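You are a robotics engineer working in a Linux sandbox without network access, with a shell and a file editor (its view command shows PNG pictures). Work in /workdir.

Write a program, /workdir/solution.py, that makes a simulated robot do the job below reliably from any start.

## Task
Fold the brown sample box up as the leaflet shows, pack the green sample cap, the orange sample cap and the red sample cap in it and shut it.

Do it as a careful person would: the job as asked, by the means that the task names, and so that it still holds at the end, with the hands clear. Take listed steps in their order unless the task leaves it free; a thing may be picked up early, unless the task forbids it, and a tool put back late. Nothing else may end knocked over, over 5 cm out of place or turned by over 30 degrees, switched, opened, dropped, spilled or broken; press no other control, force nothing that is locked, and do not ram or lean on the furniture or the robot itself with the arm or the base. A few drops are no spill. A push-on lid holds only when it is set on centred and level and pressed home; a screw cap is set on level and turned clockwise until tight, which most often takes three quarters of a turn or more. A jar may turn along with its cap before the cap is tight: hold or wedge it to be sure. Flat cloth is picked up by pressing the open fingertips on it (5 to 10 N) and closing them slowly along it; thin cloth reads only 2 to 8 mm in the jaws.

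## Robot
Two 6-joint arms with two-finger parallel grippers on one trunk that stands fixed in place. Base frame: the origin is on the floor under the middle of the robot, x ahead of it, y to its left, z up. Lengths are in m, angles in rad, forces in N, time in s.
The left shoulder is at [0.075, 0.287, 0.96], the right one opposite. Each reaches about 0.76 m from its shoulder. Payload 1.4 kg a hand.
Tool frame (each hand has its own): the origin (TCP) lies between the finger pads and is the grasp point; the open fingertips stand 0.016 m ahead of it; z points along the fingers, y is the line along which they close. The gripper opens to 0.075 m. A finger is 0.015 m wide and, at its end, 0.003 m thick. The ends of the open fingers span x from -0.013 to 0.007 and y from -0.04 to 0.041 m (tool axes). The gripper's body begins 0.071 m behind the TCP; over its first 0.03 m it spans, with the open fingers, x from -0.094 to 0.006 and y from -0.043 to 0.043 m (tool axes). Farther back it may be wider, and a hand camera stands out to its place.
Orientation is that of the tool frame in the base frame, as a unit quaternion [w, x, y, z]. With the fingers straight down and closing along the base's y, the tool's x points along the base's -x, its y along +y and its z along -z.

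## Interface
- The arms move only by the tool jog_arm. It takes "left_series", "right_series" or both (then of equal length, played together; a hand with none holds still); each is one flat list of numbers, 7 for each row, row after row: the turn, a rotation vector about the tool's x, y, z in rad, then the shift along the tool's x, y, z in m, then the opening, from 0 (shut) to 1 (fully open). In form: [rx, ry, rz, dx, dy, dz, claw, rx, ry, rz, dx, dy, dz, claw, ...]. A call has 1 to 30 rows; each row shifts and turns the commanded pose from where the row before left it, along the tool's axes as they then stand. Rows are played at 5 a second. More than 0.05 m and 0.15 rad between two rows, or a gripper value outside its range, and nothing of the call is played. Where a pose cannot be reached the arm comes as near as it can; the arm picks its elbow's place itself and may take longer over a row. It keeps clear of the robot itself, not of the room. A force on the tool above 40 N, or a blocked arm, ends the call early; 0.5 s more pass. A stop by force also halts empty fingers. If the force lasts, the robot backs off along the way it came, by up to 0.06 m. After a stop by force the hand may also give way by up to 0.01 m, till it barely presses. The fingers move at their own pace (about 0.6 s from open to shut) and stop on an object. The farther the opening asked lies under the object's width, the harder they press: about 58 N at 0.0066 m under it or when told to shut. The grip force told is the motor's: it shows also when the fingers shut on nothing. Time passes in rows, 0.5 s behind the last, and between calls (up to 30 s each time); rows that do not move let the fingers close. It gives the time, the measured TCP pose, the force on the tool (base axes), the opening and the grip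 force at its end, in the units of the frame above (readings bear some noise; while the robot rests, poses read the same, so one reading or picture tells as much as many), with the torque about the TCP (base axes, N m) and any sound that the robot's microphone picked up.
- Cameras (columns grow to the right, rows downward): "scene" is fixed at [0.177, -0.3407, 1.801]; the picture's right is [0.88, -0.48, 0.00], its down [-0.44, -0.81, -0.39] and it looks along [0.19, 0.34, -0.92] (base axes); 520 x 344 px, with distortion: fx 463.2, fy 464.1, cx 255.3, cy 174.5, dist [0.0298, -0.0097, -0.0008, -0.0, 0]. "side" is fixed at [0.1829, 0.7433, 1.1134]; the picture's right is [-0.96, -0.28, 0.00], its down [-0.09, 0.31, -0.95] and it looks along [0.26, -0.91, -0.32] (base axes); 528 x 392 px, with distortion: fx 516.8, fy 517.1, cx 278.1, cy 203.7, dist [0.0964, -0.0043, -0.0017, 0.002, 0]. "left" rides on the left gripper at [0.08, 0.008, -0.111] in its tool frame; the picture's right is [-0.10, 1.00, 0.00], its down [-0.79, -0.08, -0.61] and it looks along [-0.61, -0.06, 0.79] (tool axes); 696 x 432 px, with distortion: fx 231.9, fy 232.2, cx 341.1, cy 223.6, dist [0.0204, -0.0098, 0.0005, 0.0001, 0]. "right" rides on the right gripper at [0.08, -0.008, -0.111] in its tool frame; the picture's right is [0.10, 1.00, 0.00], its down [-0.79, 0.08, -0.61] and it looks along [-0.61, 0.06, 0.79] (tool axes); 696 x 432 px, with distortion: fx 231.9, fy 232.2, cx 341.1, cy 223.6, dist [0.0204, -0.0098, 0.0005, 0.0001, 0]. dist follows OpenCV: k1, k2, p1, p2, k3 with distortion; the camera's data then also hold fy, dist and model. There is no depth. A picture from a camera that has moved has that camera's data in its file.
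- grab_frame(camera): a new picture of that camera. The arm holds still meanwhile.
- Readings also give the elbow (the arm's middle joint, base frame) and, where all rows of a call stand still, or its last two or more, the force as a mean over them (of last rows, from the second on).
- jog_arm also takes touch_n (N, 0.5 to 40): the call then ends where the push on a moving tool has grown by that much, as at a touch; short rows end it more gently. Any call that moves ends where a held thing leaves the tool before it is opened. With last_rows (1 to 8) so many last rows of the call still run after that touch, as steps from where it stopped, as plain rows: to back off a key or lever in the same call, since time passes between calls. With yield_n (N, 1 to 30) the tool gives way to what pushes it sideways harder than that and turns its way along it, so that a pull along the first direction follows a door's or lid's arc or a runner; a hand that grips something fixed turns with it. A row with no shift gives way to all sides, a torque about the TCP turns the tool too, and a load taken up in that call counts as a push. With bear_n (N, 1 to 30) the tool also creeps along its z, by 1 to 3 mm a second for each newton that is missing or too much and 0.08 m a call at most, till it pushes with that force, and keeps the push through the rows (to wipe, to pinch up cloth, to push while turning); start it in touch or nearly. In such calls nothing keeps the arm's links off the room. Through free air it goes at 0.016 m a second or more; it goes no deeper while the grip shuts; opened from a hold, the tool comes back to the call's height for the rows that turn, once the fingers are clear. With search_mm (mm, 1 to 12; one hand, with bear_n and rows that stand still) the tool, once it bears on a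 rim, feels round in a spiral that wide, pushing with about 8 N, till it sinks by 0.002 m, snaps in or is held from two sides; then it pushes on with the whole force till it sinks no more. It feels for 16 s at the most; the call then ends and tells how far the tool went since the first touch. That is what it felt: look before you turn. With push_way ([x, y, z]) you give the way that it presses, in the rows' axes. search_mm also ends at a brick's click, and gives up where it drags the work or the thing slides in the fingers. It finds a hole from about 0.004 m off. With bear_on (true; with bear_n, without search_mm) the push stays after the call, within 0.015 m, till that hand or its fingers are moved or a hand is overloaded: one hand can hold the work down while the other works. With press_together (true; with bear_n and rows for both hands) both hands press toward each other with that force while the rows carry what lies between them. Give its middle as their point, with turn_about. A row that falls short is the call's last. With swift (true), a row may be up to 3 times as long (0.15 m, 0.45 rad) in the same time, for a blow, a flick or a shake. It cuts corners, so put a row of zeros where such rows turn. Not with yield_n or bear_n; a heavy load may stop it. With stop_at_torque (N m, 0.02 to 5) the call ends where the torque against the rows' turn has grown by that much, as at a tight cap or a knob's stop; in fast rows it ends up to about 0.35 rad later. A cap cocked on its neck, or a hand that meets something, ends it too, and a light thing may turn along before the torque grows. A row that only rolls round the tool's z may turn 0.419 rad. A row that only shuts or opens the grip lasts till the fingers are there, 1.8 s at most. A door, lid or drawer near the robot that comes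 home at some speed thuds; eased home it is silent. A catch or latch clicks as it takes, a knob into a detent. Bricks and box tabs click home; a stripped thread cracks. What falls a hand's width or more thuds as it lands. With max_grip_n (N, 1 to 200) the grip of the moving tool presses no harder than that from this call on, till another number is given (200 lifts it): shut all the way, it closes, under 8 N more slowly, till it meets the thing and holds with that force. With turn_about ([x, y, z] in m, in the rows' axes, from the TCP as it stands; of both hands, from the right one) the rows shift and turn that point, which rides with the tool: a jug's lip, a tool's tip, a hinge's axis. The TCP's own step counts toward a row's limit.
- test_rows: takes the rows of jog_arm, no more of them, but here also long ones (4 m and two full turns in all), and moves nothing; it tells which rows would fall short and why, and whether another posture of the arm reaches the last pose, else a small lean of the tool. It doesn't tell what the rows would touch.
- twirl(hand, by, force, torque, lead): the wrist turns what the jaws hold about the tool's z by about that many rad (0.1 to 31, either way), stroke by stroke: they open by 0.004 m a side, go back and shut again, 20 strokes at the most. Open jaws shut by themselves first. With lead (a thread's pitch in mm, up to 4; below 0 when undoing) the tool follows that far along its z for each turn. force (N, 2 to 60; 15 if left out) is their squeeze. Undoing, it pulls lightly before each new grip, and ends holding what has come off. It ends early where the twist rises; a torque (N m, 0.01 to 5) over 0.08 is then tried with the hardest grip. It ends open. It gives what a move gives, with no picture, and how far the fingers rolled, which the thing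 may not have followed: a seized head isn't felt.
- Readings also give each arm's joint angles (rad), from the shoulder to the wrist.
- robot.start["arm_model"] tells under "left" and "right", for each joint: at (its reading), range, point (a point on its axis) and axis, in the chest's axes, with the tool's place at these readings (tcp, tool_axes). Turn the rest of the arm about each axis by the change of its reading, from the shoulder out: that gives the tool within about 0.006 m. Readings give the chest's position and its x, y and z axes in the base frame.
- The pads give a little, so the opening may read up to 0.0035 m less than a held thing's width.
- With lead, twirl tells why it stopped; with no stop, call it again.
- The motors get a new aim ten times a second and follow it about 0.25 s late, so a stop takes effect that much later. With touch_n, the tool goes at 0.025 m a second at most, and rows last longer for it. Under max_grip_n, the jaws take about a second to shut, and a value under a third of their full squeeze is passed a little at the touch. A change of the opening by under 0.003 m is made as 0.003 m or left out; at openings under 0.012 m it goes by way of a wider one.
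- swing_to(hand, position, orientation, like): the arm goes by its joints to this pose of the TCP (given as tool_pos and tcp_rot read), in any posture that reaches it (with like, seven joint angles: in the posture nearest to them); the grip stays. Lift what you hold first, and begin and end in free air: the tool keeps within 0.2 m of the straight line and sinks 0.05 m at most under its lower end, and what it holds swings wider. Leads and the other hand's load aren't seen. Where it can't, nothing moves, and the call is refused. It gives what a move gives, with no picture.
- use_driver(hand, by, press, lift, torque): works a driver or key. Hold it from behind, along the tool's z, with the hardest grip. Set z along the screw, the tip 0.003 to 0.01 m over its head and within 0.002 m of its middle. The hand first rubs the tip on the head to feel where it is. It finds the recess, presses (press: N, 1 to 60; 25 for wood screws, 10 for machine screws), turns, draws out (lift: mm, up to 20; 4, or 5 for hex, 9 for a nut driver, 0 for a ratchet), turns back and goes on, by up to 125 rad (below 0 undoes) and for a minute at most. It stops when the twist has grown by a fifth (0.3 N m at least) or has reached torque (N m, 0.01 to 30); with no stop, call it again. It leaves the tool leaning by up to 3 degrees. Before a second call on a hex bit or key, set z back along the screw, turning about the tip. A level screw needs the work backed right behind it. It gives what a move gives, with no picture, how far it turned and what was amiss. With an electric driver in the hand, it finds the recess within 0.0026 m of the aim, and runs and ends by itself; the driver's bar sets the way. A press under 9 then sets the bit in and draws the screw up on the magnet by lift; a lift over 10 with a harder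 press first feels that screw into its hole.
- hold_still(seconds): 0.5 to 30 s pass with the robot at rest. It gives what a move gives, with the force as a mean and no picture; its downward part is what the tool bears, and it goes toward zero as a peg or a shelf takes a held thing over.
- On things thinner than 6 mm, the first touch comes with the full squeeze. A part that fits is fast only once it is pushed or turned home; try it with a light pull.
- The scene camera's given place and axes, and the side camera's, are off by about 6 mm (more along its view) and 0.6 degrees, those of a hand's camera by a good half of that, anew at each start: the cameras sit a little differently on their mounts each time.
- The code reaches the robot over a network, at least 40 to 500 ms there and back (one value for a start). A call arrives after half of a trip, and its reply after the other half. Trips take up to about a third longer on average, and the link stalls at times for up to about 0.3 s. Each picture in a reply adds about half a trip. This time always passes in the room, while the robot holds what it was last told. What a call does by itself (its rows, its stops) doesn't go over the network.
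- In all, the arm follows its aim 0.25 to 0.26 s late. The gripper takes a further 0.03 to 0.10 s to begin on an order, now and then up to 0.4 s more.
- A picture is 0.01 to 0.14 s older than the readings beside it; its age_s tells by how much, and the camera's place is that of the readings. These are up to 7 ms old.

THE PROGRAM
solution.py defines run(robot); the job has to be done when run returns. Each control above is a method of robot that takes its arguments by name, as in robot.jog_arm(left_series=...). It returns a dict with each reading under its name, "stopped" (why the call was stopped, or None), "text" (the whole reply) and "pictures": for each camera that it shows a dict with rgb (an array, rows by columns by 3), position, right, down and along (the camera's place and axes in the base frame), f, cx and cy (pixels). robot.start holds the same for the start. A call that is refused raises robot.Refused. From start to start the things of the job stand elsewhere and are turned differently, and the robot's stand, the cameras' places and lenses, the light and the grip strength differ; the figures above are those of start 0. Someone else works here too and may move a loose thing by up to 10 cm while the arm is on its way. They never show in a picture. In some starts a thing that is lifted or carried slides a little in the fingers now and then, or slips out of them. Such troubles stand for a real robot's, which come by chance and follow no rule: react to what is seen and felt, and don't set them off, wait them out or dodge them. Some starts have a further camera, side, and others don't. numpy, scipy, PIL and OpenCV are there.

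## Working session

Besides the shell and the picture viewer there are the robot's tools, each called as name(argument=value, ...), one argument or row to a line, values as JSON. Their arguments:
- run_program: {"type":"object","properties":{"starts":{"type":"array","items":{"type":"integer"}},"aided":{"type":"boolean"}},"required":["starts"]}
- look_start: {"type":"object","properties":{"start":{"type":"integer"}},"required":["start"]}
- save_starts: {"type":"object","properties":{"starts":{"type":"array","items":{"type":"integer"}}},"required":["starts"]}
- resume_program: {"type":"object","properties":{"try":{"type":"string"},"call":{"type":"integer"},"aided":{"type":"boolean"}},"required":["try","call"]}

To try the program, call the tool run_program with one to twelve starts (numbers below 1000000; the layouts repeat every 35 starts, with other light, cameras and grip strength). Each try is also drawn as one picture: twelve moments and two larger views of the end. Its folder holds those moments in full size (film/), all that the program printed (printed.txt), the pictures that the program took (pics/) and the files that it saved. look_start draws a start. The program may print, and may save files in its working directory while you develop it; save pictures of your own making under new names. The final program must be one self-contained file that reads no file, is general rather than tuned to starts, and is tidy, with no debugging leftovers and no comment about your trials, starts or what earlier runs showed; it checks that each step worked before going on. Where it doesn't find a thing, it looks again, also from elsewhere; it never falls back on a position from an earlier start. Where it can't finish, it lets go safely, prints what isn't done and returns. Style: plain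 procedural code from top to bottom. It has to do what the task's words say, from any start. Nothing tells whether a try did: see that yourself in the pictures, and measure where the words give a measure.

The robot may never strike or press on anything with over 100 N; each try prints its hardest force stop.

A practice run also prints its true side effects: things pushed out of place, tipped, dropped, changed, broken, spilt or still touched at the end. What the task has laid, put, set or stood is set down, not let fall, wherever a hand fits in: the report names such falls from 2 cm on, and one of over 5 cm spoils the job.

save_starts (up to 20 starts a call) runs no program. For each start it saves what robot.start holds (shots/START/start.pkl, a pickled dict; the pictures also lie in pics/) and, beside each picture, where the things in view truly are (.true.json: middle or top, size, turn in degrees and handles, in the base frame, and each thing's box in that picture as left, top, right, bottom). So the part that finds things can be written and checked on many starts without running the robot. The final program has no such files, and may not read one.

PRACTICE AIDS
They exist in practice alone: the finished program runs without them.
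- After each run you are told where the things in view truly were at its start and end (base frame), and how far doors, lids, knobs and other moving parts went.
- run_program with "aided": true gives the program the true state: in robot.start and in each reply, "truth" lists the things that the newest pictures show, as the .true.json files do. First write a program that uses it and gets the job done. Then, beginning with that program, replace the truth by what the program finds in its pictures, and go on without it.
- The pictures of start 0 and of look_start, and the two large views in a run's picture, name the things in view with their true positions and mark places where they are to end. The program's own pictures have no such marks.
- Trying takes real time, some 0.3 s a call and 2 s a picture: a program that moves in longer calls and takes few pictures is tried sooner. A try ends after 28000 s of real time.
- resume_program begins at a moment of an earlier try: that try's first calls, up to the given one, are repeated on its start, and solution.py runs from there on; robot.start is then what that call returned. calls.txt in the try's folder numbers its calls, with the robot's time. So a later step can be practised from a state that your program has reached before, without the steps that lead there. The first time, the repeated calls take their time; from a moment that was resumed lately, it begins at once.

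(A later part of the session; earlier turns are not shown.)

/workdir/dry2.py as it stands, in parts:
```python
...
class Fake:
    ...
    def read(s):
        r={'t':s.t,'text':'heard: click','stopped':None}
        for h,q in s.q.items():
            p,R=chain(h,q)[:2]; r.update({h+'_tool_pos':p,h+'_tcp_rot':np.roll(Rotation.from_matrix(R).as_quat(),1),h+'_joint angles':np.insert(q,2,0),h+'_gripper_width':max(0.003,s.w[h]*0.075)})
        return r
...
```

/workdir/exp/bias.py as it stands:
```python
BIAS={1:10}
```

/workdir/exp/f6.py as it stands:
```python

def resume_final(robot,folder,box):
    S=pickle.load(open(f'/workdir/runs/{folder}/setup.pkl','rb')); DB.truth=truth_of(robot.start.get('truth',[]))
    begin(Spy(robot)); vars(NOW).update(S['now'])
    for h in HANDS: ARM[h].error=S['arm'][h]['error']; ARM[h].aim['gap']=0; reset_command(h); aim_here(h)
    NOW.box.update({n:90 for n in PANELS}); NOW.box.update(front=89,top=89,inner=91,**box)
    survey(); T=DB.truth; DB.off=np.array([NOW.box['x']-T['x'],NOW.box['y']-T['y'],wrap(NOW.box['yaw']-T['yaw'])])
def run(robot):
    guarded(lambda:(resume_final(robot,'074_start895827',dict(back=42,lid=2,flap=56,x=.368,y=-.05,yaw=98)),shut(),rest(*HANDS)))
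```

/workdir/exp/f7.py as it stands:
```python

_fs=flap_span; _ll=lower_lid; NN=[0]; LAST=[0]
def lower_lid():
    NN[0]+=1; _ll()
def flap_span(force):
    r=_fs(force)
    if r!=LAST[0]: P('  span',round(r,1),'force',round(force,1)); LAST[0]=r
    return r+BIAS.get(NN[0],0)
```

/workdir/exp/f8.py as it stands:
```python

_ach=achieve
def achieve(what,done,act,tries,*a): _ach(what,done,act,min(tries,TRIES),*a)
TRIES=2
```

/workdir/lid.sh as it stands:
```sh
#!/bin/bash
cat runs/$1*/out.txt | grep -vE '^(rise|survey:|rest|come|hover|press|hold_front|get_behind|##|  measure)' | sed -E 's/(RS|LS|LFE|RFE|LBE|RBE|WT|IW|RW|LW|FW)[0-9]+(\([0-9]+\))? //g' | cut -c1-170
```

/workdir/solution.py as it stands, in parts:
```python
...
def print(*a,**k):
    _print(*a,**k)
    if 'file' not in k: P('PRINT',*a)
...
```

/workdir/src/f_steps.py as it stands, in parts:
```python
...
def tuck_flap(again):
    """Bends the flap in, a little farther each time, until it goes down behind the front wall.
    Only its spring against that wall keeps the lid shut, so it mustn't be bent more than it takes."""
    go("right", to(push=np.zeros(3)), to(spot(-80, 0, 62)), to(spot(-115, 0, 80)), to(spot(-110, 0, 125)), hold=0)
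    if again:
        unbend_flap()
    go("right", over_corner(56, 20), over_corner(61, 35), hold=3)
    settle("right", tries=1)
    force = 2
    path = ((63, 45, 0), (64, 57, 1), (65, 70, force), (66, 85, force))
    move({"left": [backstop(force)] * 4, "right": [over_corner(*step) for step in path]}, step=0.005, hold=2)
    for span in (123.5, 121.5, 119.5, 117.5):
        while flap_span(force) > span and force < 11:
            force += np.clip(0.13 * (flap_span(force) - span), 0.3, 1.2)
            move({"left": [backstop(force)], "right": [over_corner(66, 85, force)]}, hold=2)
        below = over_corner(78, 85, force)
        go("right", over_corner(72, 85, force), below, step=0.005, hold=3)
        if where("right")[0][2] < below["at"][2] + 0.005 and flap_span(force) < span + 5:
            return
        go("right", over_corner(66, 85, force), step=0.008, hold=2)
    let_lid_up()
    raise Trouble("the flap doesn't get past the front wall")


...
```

```bash
cd /workdir; echo "BIAS={}" > exp/bias.py; ./b.sh exp/f6.py exp/f7.py exp/f8.py exp/bias.py; cat src/d_moves.py
```

```text
# ---------------------------------------------------------------- looking at the box

def box_top():
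    return max(solid[:, 2].max() for solid in solids(NOW.box))


def measure(views, guesses, loose, turns, reach):
    """Places the box, scans the loose creases (name -> range) from each guess, and refines the best outcome."""
    outcomes = []
    for guess in guesses:
        box = search(views, {**NOW.box, **guess}, turns, reach)
        box = fit(views, box, dict(x=0.01, y=0.01, yaw=3), (0.001, 0.004), (10, 6)).box
        for name in list(loose) * min(2, len(loose)):
            box[name] = scan(views, box, name, *loose[name])
        outcomes.append((coverage(views, box), box))
    spread = {"x": 0.01, "y": 0.01, "yaw": 3, **dict.fromkeys(PANELS, 0.6), **dict.fromkeys(loose, 6)}
    return fit(views, max(outcomes, key=lambda pair: pair[0])[1], spread, (0.0007, 0.003), (6, 4, 3))


def survey(loose=None, guesses=({},)):
    """Brings NOW.box up to date from a view of each hand, and gives these. Looks again from higher up if it must."""
    for higher, enough in ((0, 0.7), (0.04, 0.62), (0.08, 0.55)):
        middle = spot(30, 0)
        x, y = np.clip(middle[0] - 0.05, 0.3, 0.38), np.clip(middle[1], -0.06, 0.06)
        z = max(TABLE + 0.13, box_top() + 0.05) + higher
        ways = {hand: to(np.array([x, y + s * 0.15, z]), facing(0, 8, -s * 8), 0) for hand, s in SIDE.items()}
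        for hand in HANDS:
            rise(hand, z - 0.03)
        try:
            for hand in HANDS:
                if SIDE[hand] * (ARM[hand].aim["at"][1] - y) < -0.05:
                    travel({hand: ways[hand]})
            travel(ways, hold=4, max_grip_n=FULL_GRIP)
        except Trouble:
            back_off()
            continue
        views = [take_view(hand) for hand in HANDS]
        for turns, reach in ((range(-15, 16, 5), 0.05), (range(-42, 43, 6), 0.2), (range(-180, 180, 6), 0.25)):
            result = measure(views, guesses, loose or {}, turns, reach)
            if result.hits > 70 and result.share > enough:
                NOW.box = result.box
                return views
    raise Trouble("the box can't be made out in the pictures")


# ---------------------------------------------------------------- simple moves

def rise(hand, z):
    """Straight up to a height, or as far toward it as the arm reaches."""
    at, turn = ARM[hand].aim["at"], ARM[hand].aim["turn"]
    for height in np.arange(z, at[2] + 0.01, -0.015):
        if can_reach(hand, np.append(at[:2], height), turn):
            with suppress(Trouble):
                go(hand, to(np.append(at[:2], height), push=np.zeros(3)), hold=0)
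            return


def come(hand, way, alone=True):
    """Brings a hand to a place over the work. Unless the other hand is holding the box, it makes room."""
    parting = {OTHER[hand]: resting(OTHER[hand])} if alone else {}
    travel({hand: way, **parting}, max_grip_n=FULL_GRIP)


def hover(hand, way, over=0.012, high=0.06, tries=2, alone=True, up=UP):
    """Comes down to just over a waypoint, and settles there."""
    come(hand, dict(way, at=way["at"] + high * up), alone)
    go(hand, to(way["at"] + over * up), step=0.015, hold=3)
    settle(hand, tries)


def press(hand, at, turn, force, alone=True):
    """Holds the card down with the closed fingertips."""
    hover(hand, to(at, turn, 0), high=0.075, tries=1, alone=alone)
    go(hand, to(at), to(push=-force * UP), step=0.005, push_step=2.5)


def lift_off(hand, height=0.075):
    go(hand, to(push=np.zeros(3)), to(ARM[hand].aim["at"] + height * UP), push_step=7, hold=0)


def check_card(hand):
    if not 0.9 < gap(hand) < 6:
        raise Trouble(f"the {hand} hand isn't holding the card")


def take(hand, at, turn, opening=30, high=0.06, alone=True):
    """Grips standing card by its faces."""
    hover(hand, to(at, turn, opening), 0.03, high, 1, alone, -turn[:, 2])
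    go(hand, to(at), step=0.012, hold=2)
    go(hand, to(gap=0), hold=2, max_grip_n=40)
    check_card(hand)


def leave(hand, opening=30, back=0.05):
    aim = ARM[hand].aim
    go(hand, to(gap=opening), to(), to(aim["at"] - back * aim["turn"][:, 2]), hold=0, max_grip_n=FULL_GRIP)


def leaning(yaw, to_u=0.0, to_v=0.0):
    """Tool axes in the box's frame: looking toward yaw, with the fingers tipped toward u and v."""
    return rot(along(np.radians(to_v), -np.radians(to_u), 0)) @ facing(NOW.box["yaw"] + yaw)


def astride(out, pitch, roll):
    """Tool axes with the jaws across a crease whose panel points to out. The tool looks along the crease, away from
    the robot; pitch tips the fingers that way, and roll outward."""
    axis = along(out[1], -out[0], 0)
    return about(axis, roll) @ facing(np.degrees(np.arctan(axis[1] / axis[0])), pitch)


def finger(out, outer, opening, x):
    """The tip of the finger on the outer (1) or inner (-1) side of a crease, when the jaws stand astride it."""
    return fingertip(x, outer * np.sign(astride(out, 0, 0)[:, 1] @ along(*out, 0)) * opening / 2)


def first_reachable(hand, options, poses):
    """The first option for which the hand reaches all of poses(option) with room to spare, else the roomiest."""
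    rooms = []
    for option in options:
        rooms.append(min(clearance(hand, *pose) for pose in poses(option)))
        if rooms[-1] > 0.018:
            break
    if max(rooms) < -0.005:
        raise Trouble(f"the box lies out of the {hand} hand's reach")
    return options[np.argmax(rooms)]


def back_off():
    """Stops pushing, sets a held cap down, lets go and draws both hands out of the work."""
    for hand in HANDS:
        aim_here(hand)
    with suppress(Trouble):
        move({hand: [to()] for hand in HANDS})
    for hand in HANDS:
        aim = ARM[hand].aim
        if aim["at"][2] > TABLE + 0.12 and gap(hand) < 0.9:
            continue
        if gap(hand) > 45 and aim["gap"] == 0:
            with suppress(Trouble):
                go(hand, to(np.append(aim["at"][:2], max(TABLE + 0.011, aim["at"][2] - 0.06))), step=0.008)
        with suppress(Trouble):
            go(hand, to(gap=min(75, gap(hand) + 20)), max_grip_n=FULL_GRIP)
        with suppress(Trouble):
            leave(hand, ARM[hand].aim["gap"], 0.04)
        rise(hand, TABLE + 0.13)


def achieve(what, done, act, tries, loose=None, guesses=({},)):
    """Acts and looks until the box shows what is wanted."""
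    for _ in range(tries):
        if done():
            return
        try:
            act()
        except (Trouble, NOW.robot.Refused) as trouble:
            print(f"{what}: {trouble}")
            back_off()
        survey(loose, guesses)
    if not done():
        raise Trouble(f"couldn't {what}")


# ---------------------------------------------------------------- shifting the box

def lies_at(x, y, yaw, near=0.014, degrees=5):
    return np.hypot(NOW.box["x"] - x, NOW.box["y"] - y) < near and abs(wrap(NOW.box["yaw"] - yaw)) < degrees


# Small panels, in the box's frame: a fingertip on one of them takes the blank along in any direction
DRAG_POINTS = ([(u, s * v) for s in (1, -1) for u, v in ((-88, 121), (0, 122), (85, 121), (180, 111))]
               + [(246, 0), (-134, 0)])


def drag_stroke(goal, pivot):
    """Slides the flat blank under two fingertips: to the pivot, then round it, then to the goal."""
    middle, twist = spot(50, 0, 3), wrap(goal[2] - NOW.box["yaw"])
    end = np.append(goal[:2], middle[2]) + about(UP, goal[2]) @ (0.05, 0, 0)
    if abs(twist) > 30:
        end = np.append(pivot, middle[2])
        twist = 0 if norm(end - middle) > 0.045 else np.clip(twist, -70, 70)

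    def track(u, v, share):
        return np.array([middle + (end - middle) * part + about(UP, twist * part) @ (spot(u, v, 3) - middle)
                         for part in np.linspace(0, 1.1 * share, 9)])

    def turn(hand, at):
        return facing(-SIDE[hand] * 15, np.interp(at[0], (0.22, 0.36, 0.42, 0.56), (-18, -5, 8, 30)), -SIDE[hand] * 14)

    def pulls(hand, places):
        ways = [(b, (b - a) / max(norm(b - a), 1e-4)) for a, b in zip(places, places[1:])]
        return [to(at + 0.003 * way, turn(hand, at), push=4 * way - 9 * UP) for at, way in ways]

    options = []
    for share in (1, 0.7, 0.4):
        tracks = [track(u, v, share) for u, v in DRAG_POINTS]
        tracks = [places for places in tracks if places[:, 0].min() > max(0.24, table_edges()[0] + 0.025)]
        options += [(np.abs(left[:, :2] - (0.38, 0.15)).mean() + np.abs(right[:, :2] - (0.38, -0.15)).mean() - share,
                     share, {"left": left, "right": right})
                    for left in tracks for right in tracks if (left - right)[:, 1].min() > 0.15]
    for _, share, tips in sorted(options, key=lambda option: option[0]):
        if all(can_reach(hand, at + lift * UP, turn(hand, at))
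               for hand in HANDS for at in tips[hand] for lift in (0, 0.05)):
            break
    else:
        raise Trouble("the blank lies out of reach")
    travel({hand: to(tips[hand][0] + 0.04 * UP, turn(hand, tips[hand][0]), 0) for hand in HANDS})
    move({hand: [to(tips[hand][0] + 0.01 * UP)] for hand in HANDS}, step=0.015, hold=2)
    move({hand: [to(tips[hand][0]), to(push=-9 * UP)] for hand in HANDS}, step=0.005, push_step=3)
    move({hand: pulls(hand, tips[hand]) for hand in HANDS}, step=0.015)
    move({hand: [to(where(hand)[0], push=np.zeros(3)), to(where(hand)[0] + 0.05 * UP)] for hand in HANDS}, hold=0)
    x, y = (middle + (end - middle) * share - about(UP, twist * share) @ along(0.05, 0, 0))[:2]
    NOW.box.update(x=x, y=y, yaw=NOW.box["yaw"] + twist * share)


def carry_stroke(goal):
    """Slides the box toward the goal by one of its standing sides, as far as one grip allows."""
    start = np.array([NOW.box[key] for key in POSE])
    change = np.array([goal[0] - start[0], goal[1] - start[1], wrap(goal[2] - start[2])])

    def pose(share, side, heading, pitch):
        x, y, yaw = start + change * share
        return np.array([x, y, TABLE + 0.022]) + about(UP, yaw) @ (0, side * 0.102, 0), facing(yaw + heading, pitch)

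    sides = [s for name, s in SIDE.items() if abs(NOW.box[name + " side"] - 90) < 15]
    manners = [(0, 0), (0, 12), (180, 0)] + [(180, 12)] * int(NOW.box["back"] < 20)
    options = [(-10 * share + pitch / 20 - 3 * SIDE[hand] * pose(share / 2, s, 0, 0)[0][1],
                hand, share, s, heading, pitch)
               for hand in HANDS for s in sides for heading, pitch in manners for share in (1, 0.6, 0.3)]
    for _, hand, share, *grip in sorted(options):
        path = [pose(part, *grip) for part in np.linspace(0, share, 9)]
        if all(can_reach(hand, at + lift * UP, turn) for at, turn in path for lift in (0, 0.06)):
            take(hand, *path[0])
            go(hand, *[to(at + 0.002 * UP, turn) for at, turn in path[1:]], hold=2)
            NOW.box.update(zip(POSE, start + change * share))
            leave(hand)
            return
    raise Trouble("no side of the box can be gripped")


def bring(goal):
    achieve("bring the box into place", lambda: lies_at(*goal), lambda: carry_stroke(goal), 7)


# ---------------------------------------------------------------- creasing

KEPT = 0.585  # the share of a fold that stays when the card is let go


def pinch(hand, crease, out, length, roll, grip):
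    """Starts a flat crease: one finger holds the card down behind it, the other catches the edge and rolls it up."""
    at = spot(*(np.array(crease) - (66 - length) * np.array(out)), 3)
    pitch = first_reachable(hand, range(0, 18, 2), lambda p: [(at, astride(out, p, 32), finger(out, -1, 50, 1))])
    x = 1 if pitch < 8 else 5
    hover(hand, to(at, astride(out, pitch, roll), 72, point=finger(out, -1, 75, x)))
    go(hand, to(at), to(push=-16 * UP), step=0.005, push_step=3)
    go(hand, to(gap=40, point=finger(out, -1, 66, x)), hold=2, max_grip_n=grip)
    go(hand, to(turn=astride(out, pitch, 32), point=finger(out, -1, 50, x)), turn_step=0.09, hold=0)
    go(hand, to(gap=75, point=finger(out, -1, 75, x)), to(push=np.zeros(3)), to(at + 0.01 * UP),
       to(at + 0.05 * UP, astride(out, pitch, 5)), push_step=10, hold=0, max_grip_n=FULL_GRIP)


def lying_low(crease, out, far, pitch):
    """The place, axes and point of a hand whose lower fingertip skims the table, far from a crease."""
    return spot(*(np.array(crease) + far * np.array(out)), 4.5), astride(out, pitch, -62), finger(out, 1, 30, 5)


def fork(hand, crease, out, length, depth, pitch, alone=True):
    """Slides one finger under a raised panel, to depth from its crease, and closes the other on it."""
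    at, turn, point = lying_low(crease, out, length + 8, pitch)
    hover(hand, to(at, turn, 30, point=point), over=0.0025, high=0.055, alone=alone)
    go(hand, *[to(lying_low(crease, out, far, pitch)[0]) for far in (length + 2, depth)], step=0.006, hold=2)
    go(hand, to(point=finger(out, 1, 16, 5)), to(gap=0, point=finger(out, 1, -8, 5)), hold=2, max_grip_n=50)
    use(hand, fingertip(5))
    check_card(hand)


def fold(hand, crease, out, length, top, slide):
    """Folds a panel over to top degrees and eases it back. The box slides along to keep the arm in reach."""
    def pose(angle, pitch, slid):
        far = 19 * cos(angle) + slid
        return spot(*(np.array(crease) + far * np.array(out)), 3 + 19 * sin(angle)), astride(out, pitch, angle - 90)

    def over(pitch):
        return [pose(angle, pitch, slide * (angle - 28) / (top - 28)) for angle in np.linspace(38, top, 8)]

    pitch = first_reachable(hand, range(8, 36, 2), lambda p: over(p) + [lying_low(crease, out, length + 8, p)])
    fork(hand, crease, out, length, 21, pitch)
    go(hand, *[to(*step) for step in over(pitch)], hold=2)
    wait(8)
    go(hand, *[to(*pose(top * (KEPT + (1 - KEPT) * share), pitch, slide * share)) for share in np.linspace(1, 0, 5)])
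    leave(hand)


def start_crease(hand, names, crease, out, length, elsewhere):
    """Pinches, each time a little differently, until the panel's edge stands high enough for a finger."""
    manners = zip(cycle((0, 0, 1, 0.5, -0.5)), cycle((-4.2, -4.2, -5.7, -3.2)), cycle((10, 10, 13)))

    def act():
        shift, roll, grip = next(manners)
        pinch(hand, np.array(crease) + shift * np.array(elsewhere), out, length, roll, grip)

    achieve("lift the " + names[0], lambda: length * sin(sum(NOW.box[name] for name in names)) > 9.5, act, 16,
            dict.fromkeys(names[:1], (0, 44)))


def stand_up(hand, name, crease, out, length, top=152, slide=0):
    """Folds a panel to top degrees, so that it springs back to where it is wanted."""
    def act():
        start_crease(hand, [name], crease, out, length, 20 * np.abs(out[::-1]))
        fold(hand, crease, out, length, top, slide)
        NOW.box[name] = top * KEPT

    ears = {child: (-30, 20) for child, panel in PANELS.items() if panel[0] == name}
    achieve("fold the " + name, lambda: NOW.box[name] > top * KEPT - 12, act, 3, {name: (0, 110), **ears})
```

resume_program(
  try="074_start895827",
  call=583,
  aided=true,
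)

```text
start 895827: the program ran to its end; ended at 1188 s after 47 calls; force stops 0; side effects: none; picture: runs/082_start895827/film.png
truly, at the start (base frame, m): brown sample box middle [0.377, -0.04, 0.741], turned -166.0 degrees; sample cap middle [0.368, 0.231, 0.753], turned 111.0 degrees; brown sample box inside top [0.377, -0.042, 0.743], turned -166.0 degrees; sample cap middle [0.272, -0.4, 0.753], turned 124.0 degrees; sample cap middle [0.415, -0.38, 0.753], turned 139.0 degrees; brown sample box right front ear middle [0.237, 0.017, 0.741], turned to -0.0 degrees (shut 90.0, open 0.0); brown sample box right lid wing middle [0.309, -0.234, 0.741], turned to 0.0 degrees (shut 90.0, open 0.0); brown sample box right side middle [0.258, -0.069, 0.741], turned to 0.0 degrees (shut 90.0, open 0.0); brown sample box front wall middle [0.356, 0.044, 0.741], turned to -0.0 degrees (shut 90.0, open 0.0); brown sample box wall top middle [0.35, 0.068, 0.741], turned to -0.0 degrees (shut 90.0, open 0.0); brown sample box inner wall middle [0.344, 0.09, 0.741], turned to 0.0 degrees (shut 90.0, open 0.0); brown sample box lid flap middle [0.435, -0.28, 0.741], turned to 0.0 degrees (shut 90.0, open 0.0); brown sample box lid middle [0.417, -0.205, 0.741], turned to -0.0 degrees (shut 90.0, open 0.0); brown sample box right back ear middle [0.279, -0.153, 0.741], turned to 0.0 degrees (shut 90.0, open 0.0); brown sample box back wall middle [0.397, -0.125, 0.741], turned to -0.0 degrees (shut 90.0, open 0.0); brown sample box left front ear middle [0.474, 0.075, 0.741], turned to -0.0 degrees (shut 90.0, open 0.0)
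truly, at the end (base frame, m): sample cap middle [0.305, -0.084, 0.756], turned 89.0 degrees; brown sample box inside top [0.363, -0.061, 0.743], turned 6.0 degrees; sample cap middle [0.365, -0.037, 0.756], turned 117.0 degrees; sample cap middle [0.42, -0.067, 0.756], turned 146.0 degrees; brown sample box left front ear middle [0.295, -0.134, 0.762], turned to 89.5 degrees (shut 90.0, open 0.0); brown sample box wall top middle [0.37, -0.125, 0.783], turned to 90.2 degrees (shut 90.0, open 0.0); brown sample box front wall middle [0.371, -0.129, 0.762], turned to 89.3 degrees (shut 90.0, open 0.0); brown sample box inner wall middle [0.37, -0.122, 0.762], turned to 88.8 degrees (shut 90.0, open 0.0); brown sample box lid flap middle [0.369, -0.117, 0.76], turned to 83.4 degrees (shut 90.0, open 0.0); brown sample box left side middle [0.262, -0.074, 0.762], turned to 90.3 degrees (shut 90.0, open 0.0); brown sample box left lid wing middle [0.266, -0.068, 0.764], turned to 88.8 degrees (shut 90.0, open 0.0); leaflet middle [0.504, 0.5, 0.873], turned -90.0 degrees; brown sample box lid middle [0.362, -0.055, 0.779], turned to 96.0 degrees (shut 90.0, open 0.0); brown sample box left back ear middle [0.279, -0.008, 0.762], turned to 89.3 degrees (shut 90.0, open 0.0); brown sample box back wall middle [0.356, 0.005, 0.762], turned to 87.1 degrees (shut 90.0, open 0.0); brown sample box right back ear middle [0.434, 0.009, 0.762], turned to 89.3 degrees (shut 90.0, open 0.0)
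truly, parts that move: brown sample box right front ear turns from 90 (shut) to 0 (open) degrees: -0 at the start, -0 to -0 on the way, -0 at the end; brown sample box right lid wing turns from 90 (shut) to 0 (open) degrees: 0 at the start, 0 to 90 on the way, 89.2 at the end; brown sample box right side turns from 90 (shut) to 0 (open) degrees: 0 at the start, 0 to 89.8 on the way, 89.8 at the end; brown sample box front wall turns from 90 (shut) to 0 (open) degrees: -0 at the start, -0 to 90.6 on the way, 89.3 at the end; brown sample box wall top turns from 90 (shut) to 0 (open) degrees: -0 at the start, -0 to 90.4 on the way, 90.2 at the end; brown sample box inner wall turns from 90 (shut) to 0 (open) degrees: 0 at the start, 0 to 88.8 on the way, 88.8 at the end; brown sample box lid flap turns from 90 (shut) to 0 (open) degrees: 0 at the start, 0 to 102.7 on the way, 83.4 at the end; brown sample box lid turns from 90 (shut) to 0 (open) degrees: -0 at the start, -0 to 96 on the way, 96 at the end
```

```bash
cd /workdir; ./lid.sh 082 | tail -60
```

```text
SURVEY 0.368 -0.050 98.0 BW42 LF56 box[-3 5 -1.0]
push_lid_upright:1 t1128 l[67 1 108] e[1 1 -0] w0 F[3 4 1] BW88 lid5 box[0 -0 -0.1]
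lower_lid:8      t1130 l[64 1 107] e[-2 1 -1] w72 F[1 -0 2] BW90 lid6 box[0 -0 -0.1]
lower_lid:9      t1131 l[52 1 106] e[2 1 0] w72 F[6 4 2] BW91 lid15 box[0 -0 -0.1]
lower_lid:9      t1132 l[37 2 100] e[1 2 -1] w72 F[5 3 3] BW91 lid29 box[0 -0 -0.1]
lower_lid:9      t1133 l[25 2 90] e[2 2 -1] w72 F[6 3 1] BW91 lid43 box[0 -0 -0.1]
lower_lid:9      t1134 l[12 -0 84] e[0 -0 4] w72 F[7 3 2] BW91 lid54 box[0 -0 -0.1]
lower_lid:16     t1137 l[70 0 35] e[1 0 4] w72 F[7 4 5] BW91 lid55 box[0 -0 -0.1]
  lid by finger 53.7 true 55.5
lower_lid:16     t1138 l[70 0 35] e[1 0 4] w72 F[7 4 5] BW91 lid55 box[0 -0 -0.1]
  lid by finger 53.7 true 55.5
lower_lid:16     t1140 l[71 -0 35] e[1 -0 4] w72 F[6 3 5] BW91 lid55 box[0 -0 -0.1]
  lid by finger 53.8 true 55.6
lower_lid:16     t1141 l[71 -0 33] e[1 -0 1] w72 F[5 3 5] BW91 lid57 box[0 -0 -0.1]
  lid by finger 55.5 true 57.6
lower_lid:16     t1142 l[70 0 32] e[1 0 1] w72 F[4 3 4] BW91 lid57 box[0 -0 -0.1]
  lid by finger 56.1 true 57.7
lower_lid:16     t1144 l[70 -0 31] e[1 -0 -0] w72 F[4 3 4] BW91 lid58 box[0 -0 -0.1]
  lid by finger 57.0 true 59.0
lower_lid:16     t1145 l[70 -1 32] e[0 -1 0] w72 F[3 2 4] BW91 lid58 box[0 -0 -0.1]
  lid by finger 57.0 true 59.1
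lower_lid:16     t1146 l[70 -1 30] e[1 -1 -2] w72 F[3 1 4] BW91 lid60 box[0 -0 -0.1]
  lid by finger 58.4 true 60.5
tuck_flap:3      t1149 r[-108 -6 125] e[2 -6 0] w0 F[1 -0 -2] BW91 lid60 box[0 -0 0.1]
tuck_flap:6      t1151 r[-64 -3 104] e[-1 -3 3] w38 F[1 -2 0] BW91 lid61 box[0 -0 0.1]
tuck_flap:7      t1153 r[-64 -3 103] e[-1 -3 2] w38 F[-0 -0 2] BW91 lid61 box[0 -0 0.1]
tuck_flap:10     t1155 l[67 -0 30] e[-2 -0 -1] w72 F[5 2 2] r[-61 2 75] e[-4 2 1] w38 F[-2 0 4] BW87 lid69 LF79 box[-5 0 -0.6]
  span 132.1 force 2
tuck_flap:14     t1156 l[67 -0 31] e[-1 -0 -1] w72 F[5 3 2] r[-59 2 75] e[-3 2 1] w38 F[-3 1 4] BW86 lid70 LF83 box[-5 1 -0.1]
  span 130.6 force 3.1
tuck_flap:14     t1158 l[68 0 30] e[0 0 -1] w72 F[7 4 1] r[-55 3 74] e[1 3 0] w38 F[-5 1 4] BW85 lid70 LF89 box[-5 1 -0.1]
  span 127.9 force 4.0
tuck_flap:14     t1159 l[67 0 31] e[-0 0 -1] w72 F[7 2 1] r[-54 3 74] e[2 3 -0] w38 F[-4 0 4] BW85 lid70 LF93 box[-5 1 -0.1]
  span 126.1 force 4.6
tuck_flap:14     t1160 l[67 0 31] e[-0 0 -1] w73 F[6 2 1] r[-52 2 74] e[3 2 -0] w38 F[-4 1 3] BW85 lid70 LF96 box[-6 0 -0.5]
  span 124.9 force 5.0
tuck_flap:14     t1161 l[67 0 31] e[-0 0 -1] w73 F[7 2 1] r[-52 3 73] e[4 3 -1] w38 F[-5 2 3] BW85 lid70 LF98 box[-6 0 -0.5]
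  span 124.0 force 5.3
tuck_flap:14     t1162 l[67 -0 31] e[-0 -0 -1] w73 F[6 2 1] r[-51 3 72] e[4 3 -2] w38 F[-6 2 3] BW85 lid71 LF100 box[-6 0 -0.5]
  span 122.8 force 5.6
tuck_flap:16     t1165 r[-55 5 44] e[4 5 -4] w38 F[-3 -0 3] BW86 lid83 LF103 box[-6 2 -0.9]
  span 122.7 force 5.6
close_lid:8      t1168 l[64 -0 32] e[-4 -0 0] w72 F[0 -1 1] r[-63 4 42] e[0 4 -2] w38 F[0 -0 10] BW87 lid96 LF84 box[-9 2 -0.8]
draw_back:2      t1178 l[126 -3 50] e[-2 -3 -1] w72 F[-2 -1 -2] BW87 lid96 LF83 box[-9 2 -0.6]
lift_off:1       t1180 r[-58 -7 118] e[5 -7 -2] w38 F[0 -0 -2] BW87 lid96 LF83 box[-9 2 -0.6]
SURVEY 0.368 -0.059 96.8 BW87 lid91(96) LF84 box[0 0 0.7]
```

```bash
cd /workdir; sed -i 's/force += np.clip(0.13 \* (flap_span(force) - span), 0.3, 1.2)/force += np.clip(0.13 * (flap_span(force) - span), 0.3, 0.9)/' src/f_steps.py; grep -n "0.13 \* (flap" src/f_steps.py; cat dry2.py | head -80; timeout 500 python3 dry2.py 2 29 2>&1 | tail -30
```

```text
383:            force += np.clip(0.13 * (flap_span(force) - span), 0.3, 0.9)
"dry run with an ideal robot: reach and clearances.  dry2.py [-v] layouts"
import sys
exec(open('ld.py').read())
MAPS=pickle.load(open('maps.pkl','rb'))
def spheres(h,q,w):
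    p,R,O,A=chain(h,q); L=[(x,y,-90,22) for x in(-75,-44,-13) for y in(-24,24)]+[(88,0,-111,32),(40,0,-115,12),(-44,0,-130,35),(-44,0,-166,40)]
    L+=[(x,s*(w/2+t),z,r) for s in(1,-1) for x,t,z,r in((-2,0,4,8),(-10,0,-18,14),(-22,-4,-48,22))]
    L=np.array(L)/1e3; C=list(p+L[:,:3]@R.T); r=list(L[:,3])
    for t in np.linspace(0,1,6): C.append(O[3]+(O[2]-O[3])*t); r.append(0.04)
    K=np.vstack([p+np.array(((-20,0,-45),(-80,0,-86),(-10,0,-86),(80,0,-111),(-44,0,-120),(-44,0,-166)))/1e3@R.T,O[3]])
    return np.array(C),np.array(r),K
RB=np.array([44,51,35,28,40,45,45])/1e3; RA=np.array([25,23,22,0,54,67,45])/1e3
def body(h,q,w):
    p,R=chain(h,q)[:2]; k=p+GUARD_BALLS[:,:3]@R.T+np.outer((1,-1,0,0,0),R[:,1])*w*0.0375
    return (np.minimum(np.linalg.norm(np.maximum(np.abs(k)-TRUNK,0),axis=1),np.linalg.norm(np.maximum(np.abs(k-shoulder(h))-0.048*UP,0),axis=1)-0.04)-GUARD_BALLS[:,3]).min()
def wedge(C,foot,y0,y1,xs):
    "distance to an A-frame: foot x, half width xs, y range, 0.26 high"
    dx=np.abs(C[:,0]-foot-xs); z=C[:,2]-TABLE; n=np.array([0.26,xs])/np.hypot(0.26,xs)
    d=np.maximum(np.maximum((foot+0.27*z-C[:,0])*0.965,C[:,0]-foot-2*xs),z-0.26); dy=np.maximum(np.maximum(y0-C[:,1],C[:,1]-y1),0)
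    return np.where(dy>0,np.hypot(np.maximum(d,0),dy),d)
def caller():
    f=sys._getframe(1); L=[]
    while f.f_code.co_name!='run':
        if f.f_code.co_name not in ('play','move','go','travel','servo','settle','<lambda>','jog_arm','achieve','act'): L.append(f.f_code.co_name)
        f=f.f_back
    return '<'.join(L[:4])
def step():
    f=sys._getframe(1)
    while f.f_back.f_code.co_name!='run': f=f.f_back
    return f.f_code.co_name
QUE={h:[] for h in HANDS}; _target=target
def target(h,q,aim): QUE[h].append(q); return _target(h,q,aim)
JOINT_PLAY=JOINT_PLAY*0
class Fake:
    class Refused(Exception): pass
    def __init__(s):
        s.q={h:inverse(h,np.array([0.29,SIDE[h]*0.29,0.93]),facing(0)) for h in HANDS}; s.c={h:chain(h,q)[:2] for h,q in s.q.items()}; s.w={h:1 for h in s.q}; s.t=0; s.start=s.read(); s.worst={}; s.qc=dict(s.q); s.pics=0; s.calls=0; s.T={}
    def read(s):
        r={'t':s.t,'text':'heard: click','stopped':None}
        for h,q in s.q.items():
            p,R=chain(h,q)[:2]; r.update({h+'_tool_pos':p,h+'_tcp_rot':np.roll(Rotation.from_matrix(R).as_quat(),1),h+'_joint angles':np.insert(q,2,0),h+'_gripper_width':max(0.003,s.w[h]*0.075)})
        return r
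    def jog_arm(s,**kw):
        rows={h:np.reshape(kw[h+'_series'],(-1,7)) for h in s.q if h+'_series' in kw}; who=caller()
        for i in range(len(next(iter(rows.values())))):
            s.t+=0.2
            for h,r in rows.items():
                p,R=s.c[h]; s.c[h]=(p+R@r[i,3:6],R@rot(r[i,:3])); s.w[h]=r[i,6]; qc=inverse(h,*s.c[h]); s.qc[h]=qc; s.q[h]=QUE[h].pop(0)
            (A,a,_),(B,b,_)=[spheres(h,s.q[h]+sag(h,s.q[h]),s.w[h]*75) for h in s.q]; KA,KB=[spheres(h,s.qc[h],0)[2] for h in s.q]
            m={'arms':min((np.linalg.norm(A[:,None]-B,axis=2)-a[:,None]-b).min(),(np.linalg.norm(KA[:,None]-KB,axis=2)-RA[:,None]-RA).min())-0.012,'plate':min(body(h,s.qc[h],s.w[h]) for h in s.q)}
            C=np.vstack([A,B]); r=np.r_[a,b]; hi=np.r_[0:10,22:32]
            m['table']=(C[hi,2]-TABLE-r[hi]).min()+0.005
            m['leafL']=(wedge(C,s.xe+0.225,s.ye+0.785,2,0.1)-r).min(); m['leafB']=(wedge(C,s.foot,-0.3,0.15,0.1)-r).min()
            if 'cap' not in who: m['caps']=min((np.hypot(np.maximum(np.linalg.norm(C[:,:2]-p,axis=1)-0.029,0),np.maximum(C[:,2]-TABLE-0.026,0))-r).min() for p in NOW.caps.values()) if NOW.caps else 1
            S=[x for x in solids(NOW.box) if x[:,2].max()>TABLE+0.015]
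            if S:
                Pp=np.vstack([np.linspace(x[j],x[(j+1)%len(x)],8) for x in S for j in range(len(x))]+[np.linspace(a,b,8) for x in S if len(x)==8 for a,b in zip(np.linspace(x[0],x[1],8),np.linspace(x[3],x[2],8))]); hb=np.r_[0:10,16:32,38:44]
                if not who.startswith('carry_stroke'): m['box']=(np.linalg.norm(C[hb,None]-Pp,axis=2)-r[hb,None]).min()
                if who.startswith(('come','survey','locate','rest','pack')): hf=np.r_[10:16,32:38]; hf=np.r_[10:16] if list(rows)==['left'] else np.r_[32:38] if list(rows)==['right'] else hf; m['fing']=(np.linalg.norm(C[hf,None]-Pp,axis=2)-r[hf,None]).min()
            for k,v in m.items(): s.worst[who,k]=min(s.worst.get((who,k),(1,'')),(v,' '.join(h[0]+str(np.round(ARM[h].aim['at']*100).astype(int)) for h in rows)))
        s.t+=0.8; s.calls+=1; s.T[who.split('<')[-1] if 0 else step()]=s.t; return s.read()
    def hold_still(s,seconds): s.t+=seconds; return s.read()
def one(n):
    global calibrate,map_table,find_cap,take_view,measure,check_cap,is_packed,table_edges
    box,caps,free=MAPS[n]; F=Fake(); NOW.free=free; NOW.caps={}; NOW.box=dict(box)
    xe,foot,ye=_edges(); F.xe,F.foot,F.ye=xe,foot,ye; x,y=np.moveaxis(GRID,-1,0)
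    xe=round(xe*20+.2)/20; ye=round(ye*20-.2)/20; F.xe,F.ye=xe,ye; free=(x>xe)&(y>ye)&(y<0.58)&((x<foot)|free); free&=~((y>ye+0.785)&(x>xe+0.225)&(x<xe+0.42)); NOW.free=free; NOW.leaflets=distances(~free&(x>xe+0.08)&(y>ye+0.05))
    calibrate=lambda:[0]; map_table=lambda v:0; check_cap=lambda h:0; is_packed=lambda *a:True
    find_cap=lambda v,c: NOW.caps.get(c,np.array(caps[CAPS.index(c)]))
    def take_view(c): F.pics+=1; F.t+=0.5
    def measure(views,guesses,loose,turns,reach):
        b=dict(NOW.box)
        if len(guesses)>1: b.update(guesses[1])
        for k,r in loose.items():
            if r==(0,44): b[k]+=9
        return SimpleNamespace(box=b,hits=99,share=1)
    moves=[]
    global carry_cap
    def carry_cap(c,h,p): moves.append(f"{c[0]}{np.round(NOW.caps[c]*100).astype(int)}>{np.round(p[-1][0][:2]*100).astype(int)}"); return _cc(c,h,p)
    print(f'{n} {xe:.2f} {foot:.2f} {ye:.2f}',end=' '); CAR.clear(); run(F); moves.insert(0,''.join(CAR))
2 0.20 0.60 -0.50 t1094 010010112111 g[37 23]>[30 41] o[42-38]>[42-41] g[30 41]>[25-15] g[25-15]>[27-28]
      arms -18 tuck_flap<close_lid<shut l[36  1 77] r[ 37 -10  81]
      table 2 fork<fold<stand_up<fold_sides l[41  6 74]
      box 4 fold_on_lid<fold_wings r[ 33 -15  84]
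      leafL 6 come<hover<take<fold_ear l[47 16 82]
29 0.25 0.74 -0.50 t1131 010010212111 g[48 22]>[34 41] o[32-30]>[30-39] g[34 41]>[30-17] g[30-17]>[30-30]
      arms -19 tuck_flap<close_lid<shut l[37  1 77] r[ 39 -10  81]
      box 4 fold_on_lid<fold_wings r[ 33 -15  84]
```

```bash
cd /workdir; cp -r src /tmp/src_ctx18a; cat src/[a-z]_*.py > solution.py; awk 'length>120' solution.py | head; python3 - <<'E'
import ast,re
s=open('/workdir/solution.py').read()
t=ast.parse(s)
names=[]
for n in t.body:
    if isinstance(n,(ast.FunctionDef,ast.ClassDef)): names.append(n.name)
    elif isinstance(n,ast.Assign):
        for x in ast.walk(n.targets[0]):
            if isinstance(x,ast.Name): names.append(x.id)
    elif isinstance(n,(ast.Import,ast.ImportFrom)):
        names+= [a.asname or a.name for a in n.names]
print([n for n in names if len(re.findall(r'\b'+re.escape(n)+r'\b',s))<2])
print([n for n in set(names) if names.count(n)>1])
E
wc solution.py; cp solution.py /tmp/final_b.py; python3 -c "
import random
random.seed(1818)
print([random.randrange(2000,999999) for _ in range(12)])"
```

```text
['run']
[]
 1748 10724 82470 solution.py
[174641, 817769, 361370, 541109, 570920, 214573, 163526, 817211, 234716, 163654, 814469, 544301]
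```

run_program(
  starts=[174641,817769,361370,541109,570920,214573,163526,817211,234716,163654,814469,544301],
)

```text
start 174641: the program ran to its end; ended at 1440 s after 655 calls; force stops 0; side effects: none; picture: runs/083_start174641/film.png
truly, at the start (base frame, m): brown sample box middle [0.448, 0.017, 0.741], turned -108.0 degrees; sample cap middle [0.422, 0.241, 0.753], turned 173.0 degrees; brown sample box inside top [0.449, 0.016, 0.743], turned -108.0 degrees; sample cap middle [0.465, -0.354, 0.753], turned -158.0 degrees; sample cap middle [0.461, -0.184, 0.753], turned 72.0 degrees; brown sample box inner wall middle [0.32, 0.059, 0.741], turned to 0.0 degrees (shut 90.0, open 0.0); brown sample box wall top middle [0.342, 0.051, 0.741], turned to -0.0 degrees (shut 90.0, open 0.0); brown sample box front wall middle [0.365, 0.044, 0.741], turned to -0.0 degrees (shut 90.0, open 0.0); brown sample box right side middle [0.41, -0.099, 0.741], turned to 0.0 degrees (shut 90.0, open 0.0); brown sample box right front ear middle [0.325, -0.071, 0.741], turned to 0.0 degrees (shut 90.0, open 0.0); brown sample box left front ear middle [0.401, 0.16, 0.741], turned to 0.0 degrees (shut 90.0, open 0.0); brown sample box right back ear middle [0.492, -0.126, 0.741], turned to 0.0 degrees (shut 90.0, open 0.0); brown sample box left side middle [0.486, 0.133, 0.741], turned to 0.0 degrees (shut 90.0, open 0.0); brown sample box right lid wing middle [0.576, -0.143, 0.741], turned to 0.0 degrees (shut 90.0, open 0.0); brown sample box back wall middle [0.531, -0.01, 0.741], turned to -0.0 degrees (shut 90.0, open 0.0); brown sample box left back ear middle [0.568, 0.106, 0.741], turned to 0.0 degrees (shut 90.0, open 0.0)
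truly, at the end (base frame, m): brown sample box middle [0.371, -0.064, 0.741], turned 6.0 degrees; sample cap middle [0.308, -0.083, 0.756], turned -179.0 degrees; brown sample box inside top [0.371, -0.062, 0.743], turned 6.0 degrees; sample cap middle [0.359, -0.044, 0.756], turned -166.0 degrees; sample cap middle [0.426, -0.069, 0.756], turned 88.0 degrees; brown sample box left front ear middle [0.303, -0.134, 0.762], turned to 89.5 degrees (shut 90.0, open 0.0); brown sample box wall top middle [0.378, -0.127, 0.783], turned to 90.1 degrees (shut 90.0, open 0.0); brown sample box front wall middle [0.378, -0.13, 0.762], turned to 89.3 degrees (shut 90.0, open 0.0); brown sample box inner wall middle [0.377, -0.123, 0.762], turned to 88.9 degrees (shut 90.0, open 0.0); brown sample box lid flap middle [0.377, -0.118, 0.76], turned to 83.5 degrees (shut 90.0, open 0.0); brown sample box left side middle [0.271, -0.074, 0.762], turned to 90.4 degrees (shut 90.0, open 0.0); brown sample box left lid wing middle [0.274, -0.068, 0.764], turned to 89.4 degrees (shut 90.0, open 0.0); brown sample box right front ear middle [0.453, -0.119, 0.762], turned to 89.5 degrees (shut 90.0, open 0.0); brown sample box lid middle [0.371, -0.056, 0.779], turned to 95.9 degrees (shut 90.0, open 0.0); brown sample box left back ear middle [0.287, -0.008, 0.762], turned to 89.3 degrees (shut 90.0, open 0.0); brown sample box back wall middle [0.364, 0.004, 0.762], turned to 87.1 degrees (shut 90.0, open 0.0)
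truly, parts that move: brown sample box inner wall turns from 90 (shut) to 0 (open) degrees: 0 at the start, -2.1 to 101.3 on the way, 88.9 at the end; brown sample box wall top turns from 90 (shut) to 0 (open) degrees: -0 at the start, -0.1 to 98.6 on the way, 90.1 at the end; brown sample box front wall turns from 90 (shut) to 0 (open) degrees: -0 at the start, -0.3 to 90.7 on the way, 89.3 at the end; brown sample box right side turns from 90 (shut) to 0 (open) degrees: 0 at the start, -0.1 to 148.4 on the way, 89.8 at the end; brown sample box right front ear turns from 90 (shut) to 0 (open) degrees: 0 at the start, -29 to 146.5 on the way, 89.5 at the end; brown sample box left front ear turns from 90 (shut) to 0 (open) degrees: 0 at the start, -31 to 147.1 on the way, 89.5 at the end; brown sample box right back ear turns from 90 (shut) to 0 (open) degrees: 0 at the start, -29.6 to 144.9 on the way, 89.3 at the end; brown sample box left side turns from 90 (shut) to 0 (open) degrees: 0 at the start, 0 to 148.9 on the way, 90.4 at the end
red cap: the right hand isn't holding the cap, or holds card with it
The box is folded, packed and shut.

start 817769: the program ran to its end; ended at 1450 s after 695 calls; force stops 0; side effects: none; picture: runs/083_start817769/film.png
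truly, at the start (base frame, m): brown sample box middle [0.469, -0.087, 0.741], turned -51.0 degrees; sample cap middle [0.485, 0.221, 0.753], turned 63.0 degrees; brown sample box inside top [0.47, -0.086, 0.743], turned -51.0 degrees; sample cap middle [0.321, -0.296, 0.753], turned 168.0 degrees; sample cap middle [0.43, -0.386, 0.753], turned 135.0 degrees; brown sample box inner wall middle [0.364, -0.171, 0.741], turned to 0.0 degrees (shut 90.0, open 0.0); brown sample box left front ear middle [0.323, -0.048, 0.741], turned to 0.0 degrees (shut 90.0, open 0.0); brown sample box wall top middle [0.382, -0.157, 0.741], turned to -0.0 degrees (shut 90.0, open 0.0); brown sample box left side middle [0.392, 0.008, 0.741], turned to 0.0 degrees (shut 90.0, open 0.0); brown sample box front wall middle [0.401, -0.142, 0.741], turned to -0.0 degrees (shut 90.0, open 0.0); brown sample box right front ear middle [0.476, -0.238, 0.741], turned to 0.0 degrees (shut 90.0, open 0.0); brown sample box left back ear middle [0.46, 0.062, 0.741], turned to 0.0 degrees (shut 90.0, open 0.0); brown sample box right side middle [0.545, -0.182, 0.741], turned to 0.0 degrees (shut 90.0, open 0.0); brown sample box left lid wing middle [0.532, 0.108, 0.741], turned to 0.0 degrees (shut 90.0, open 0.0); brown sample box back wall middle [0.537, -0.032, 0.741], turned to -0.0 degrees (shut 90.0, open 0.0); brown sample box right back ear middle [0.612, -0.128, 0.741], turned to 0.0 degrees (shut 90.0, open 0.0)
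truly, at the end (base frame, m): brown sample box middle [0.375, -0.055, 0.741], turned 6.0 degrees; sample cap middle [0.31, -0.078, 0.756], turned 84.0 degrees; brown sample box inside top [0.375, -0.053, 0.743], turned 6.0 degrees; sample cap middle [0.366, -0.033, 0.756], turned 158.0 degrees; sample cap middle [0.431, -0.062, 0.756], turned 140.0 degrees; brown sample box left front ear middle [0.306, -0.126, 0.762], turned to 89.5 degrees (shut 90.0, open 0.0); brown sample box wall top middle [0.382, -0.118, 0.783], turned to 89.8 degrees (shut 90.0, open 0.0); brown sample box front wall middle [0.382, -0.121, 0.762], turned to 89.3 degrees (shut 90.0, open 0.0); brown sample box inner wall middle [0.381, -0.114, 0.762], turned to 89.2 degrees (shut 90.0, open 0.0); brown sample box lid flap middle [0.381, -0.109, 0.76], turned to 83.5 degrees (shut 90.0, open 0.0); brown sample box left side middle [0.274, -0.066, 0.762], turned to 89.7 degrees (shut 90.0, open 0.0); brown sample box left lid wing middle [0.277, -0.06, 0.764], turned to 88.8 degrees (shut 90.0, open 0.0); brown sample box right front ear middle [0.457, -0.109, 0.762], turned to 89.5 degrees (shut 90.0, open 0.0); brown sample box lid middle [0.374, -0.048, 0.779], turned to 96.0 degrees (shut 90.0, open 0.0); brown sample box back wall middle [0.367, 0.013, 0.762], turned to 87.1 degrees (shut 90.0, open 0.0); brown sample box left back ear middle [0.29, 0.0, 0.762], turned to 89.3 degrees (shut 90.0, open 0.0)
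truly, parts that move: brown sample box inner wall turns from 90 (shut) to 0 (open) degrees: 0 at the start, -1.9 to 110 on the way, 89.2 at the end; brown sample box left front ear turns from 90 (shut) to 0 (open) degrees: 0 at the start, -30.6 to 146 on the way, 89.5 at the end; brown sample box wall top turns from 90 (shut) to 0 (open) degrees: -0 at the start, -0.1 to 98.5 on the way, 89.8 at the end; brown sample box left side turns from 90 (shut) to 0 (open) degrees: 0 at the start, 0 to 148.8 on the way, 89.7 at the end; brown sample box front wall turns from 90 (shut) to 0 (open) degrees: -0 at the start, -0.5 to 90.7 on the way, 89.3 at the end; brown sample box right front ear turns from 90 (shut) to 0 (open) degrees: 0 at the start, -28.3 to 143.8 on the way, 89.5 at the end; brown sample box left back ear turns from 90 (shut) to 0 (open) degrees: 0 at the start, -31.2 to 144.8 on the way, 89.3 at the end; brown sample box right side turns from 90 (shut) to 0 (open) degrees: 0 at the start, -0.1 to 148.3 on the way, 89.8 at the end
green cap: the fingers don't get down beside it
The box is folded, packed and shut.

start 361370: the program ran to its end; ended at 1323 s after 713 calls; force stops 0; side effects: none; picture: runs/083_start361370/film.png
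truly, at the start (base frame, m): brown sample box middle [0.322, 0.047, 0.741], turned -105.0 degrees; sample cap middle [0.413, 0.283, 0.753], turned -9.0 degrees; brown sample box inside top [0.324, 0.046, 0.743], turned -105.0 degrees; sample cap middle [0.339, -0.187, 0.753], turned 157.0 degrees; sample cap middle [0.562, -0.208, 0.753], turned 151.0 degrees; brown sample box left side middle [0.355, 0.164, 0.741], turned to 0.0 degrees (shut 90.0, open 0.0); brown sample box left back ear middle [0.438, 0.141, 0.741], turned to 0.0 degrees (shut 90.0, open 0.0); brown sample box left front ear middle [0.269, 0.188, 0.741], turned to 0.0 degrees (shut 90.0, open 0.0); brown sample box right side middle [0.29, -0.071, 0.741], turned to 0.0 degrees (shut 90.0, open 0.0); brown sample box right back ear middle [0.373, -0.094, 0.741], turned to 0.0 degrees (shut 90.0, open 0.0); brown sample box front wall middle [0.238, 0.07, 0.741], turned to -0.0 degrees (shut 90.0, open 0.0); brown sample box back wall middle [0.406, 0.023, 0.741], turned to -0.0 degrees (shut 90.0, open 0.0); brown sample box wall top middle [0.215, 0.076, 0.741], turned to -0.0 degrees (shut 90.0, open 0.0); brown sample box left lid wing middle [0.518, 0.109, 0.741], turned to 0.0 degrees (shut 90.0, open 0.0); brown sample box inner wall middle [0.193, 0.082, 0.741], turned to -0.0 degrees (shut 90.0, open 0.0); brown sample box right front ear middle [0.204, -0.047, 0.741], turned to -0.0 degrees (shut 90.0, open 0.0)
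truly, at the end (base frame, m): brown sample box middle [0.368, -0.004, 0.741], turned 9.0 degrees; sample cap middle [0.307, -0.027, 0.756], turned -56.0 degrees; brown sample box inside top [0.368, -0.002, 0.743], turned 9.0 degrees; sample cap middle [0.363, 0.02, 0.756], turned 151.0 degrees; sample cap middle [0.426, -0.008, 0.756], turned 162.0 degrees; brown sample box back wall middle [0.357, 0.063, 0.762], turned to 87.1 degrees (shut 90.0, open 0.0); brown sample box left front ear middle [0.303, -0.078, 0.762], turned to 89.5 degrees (shut 90.0, open 0.0); brown sample box left back ear middle [0.281, 0.047, 0.762], turned to 89.3 degrees (shut 90.0, open 0.0); brown sample box wall top middle [0.378, -0.066, 0.782], turned to 91.7 degrees (shut 90.0, open 0.0); brown sample box front wall middle [0.379, -0.07, 0.762], turned to 89.3 degrees (shut 90.0, open 0.0); brown sample box right back ear middle [0.435, 0.071, 0.762], turned to 89.3 degrees (shut 90.0, open 0.0); brown sample box inner wall middle [0.378, -0.063, 0.762], turned to 87.3 degrees (shut 90.0, open 0.0); brown sample box lid flap middle [0.377, -0.058, 0.76], turned to 83.5 degrees (shut 90.0, open 0.0); brown sample box lid middle [0.367, 0.003, 0.779], turned to 95.9 degrees (shut 90.0, open 0.0); brown sample box left side middle [0.268, -0.02, 0.762], turned to 90.1 degrees (shut 90.0, open 0.0); brown sample box left lid wing middle [0.271, -0.014, 0.764], turned to 88.7 degrees (shut 90.0, open 0.0)
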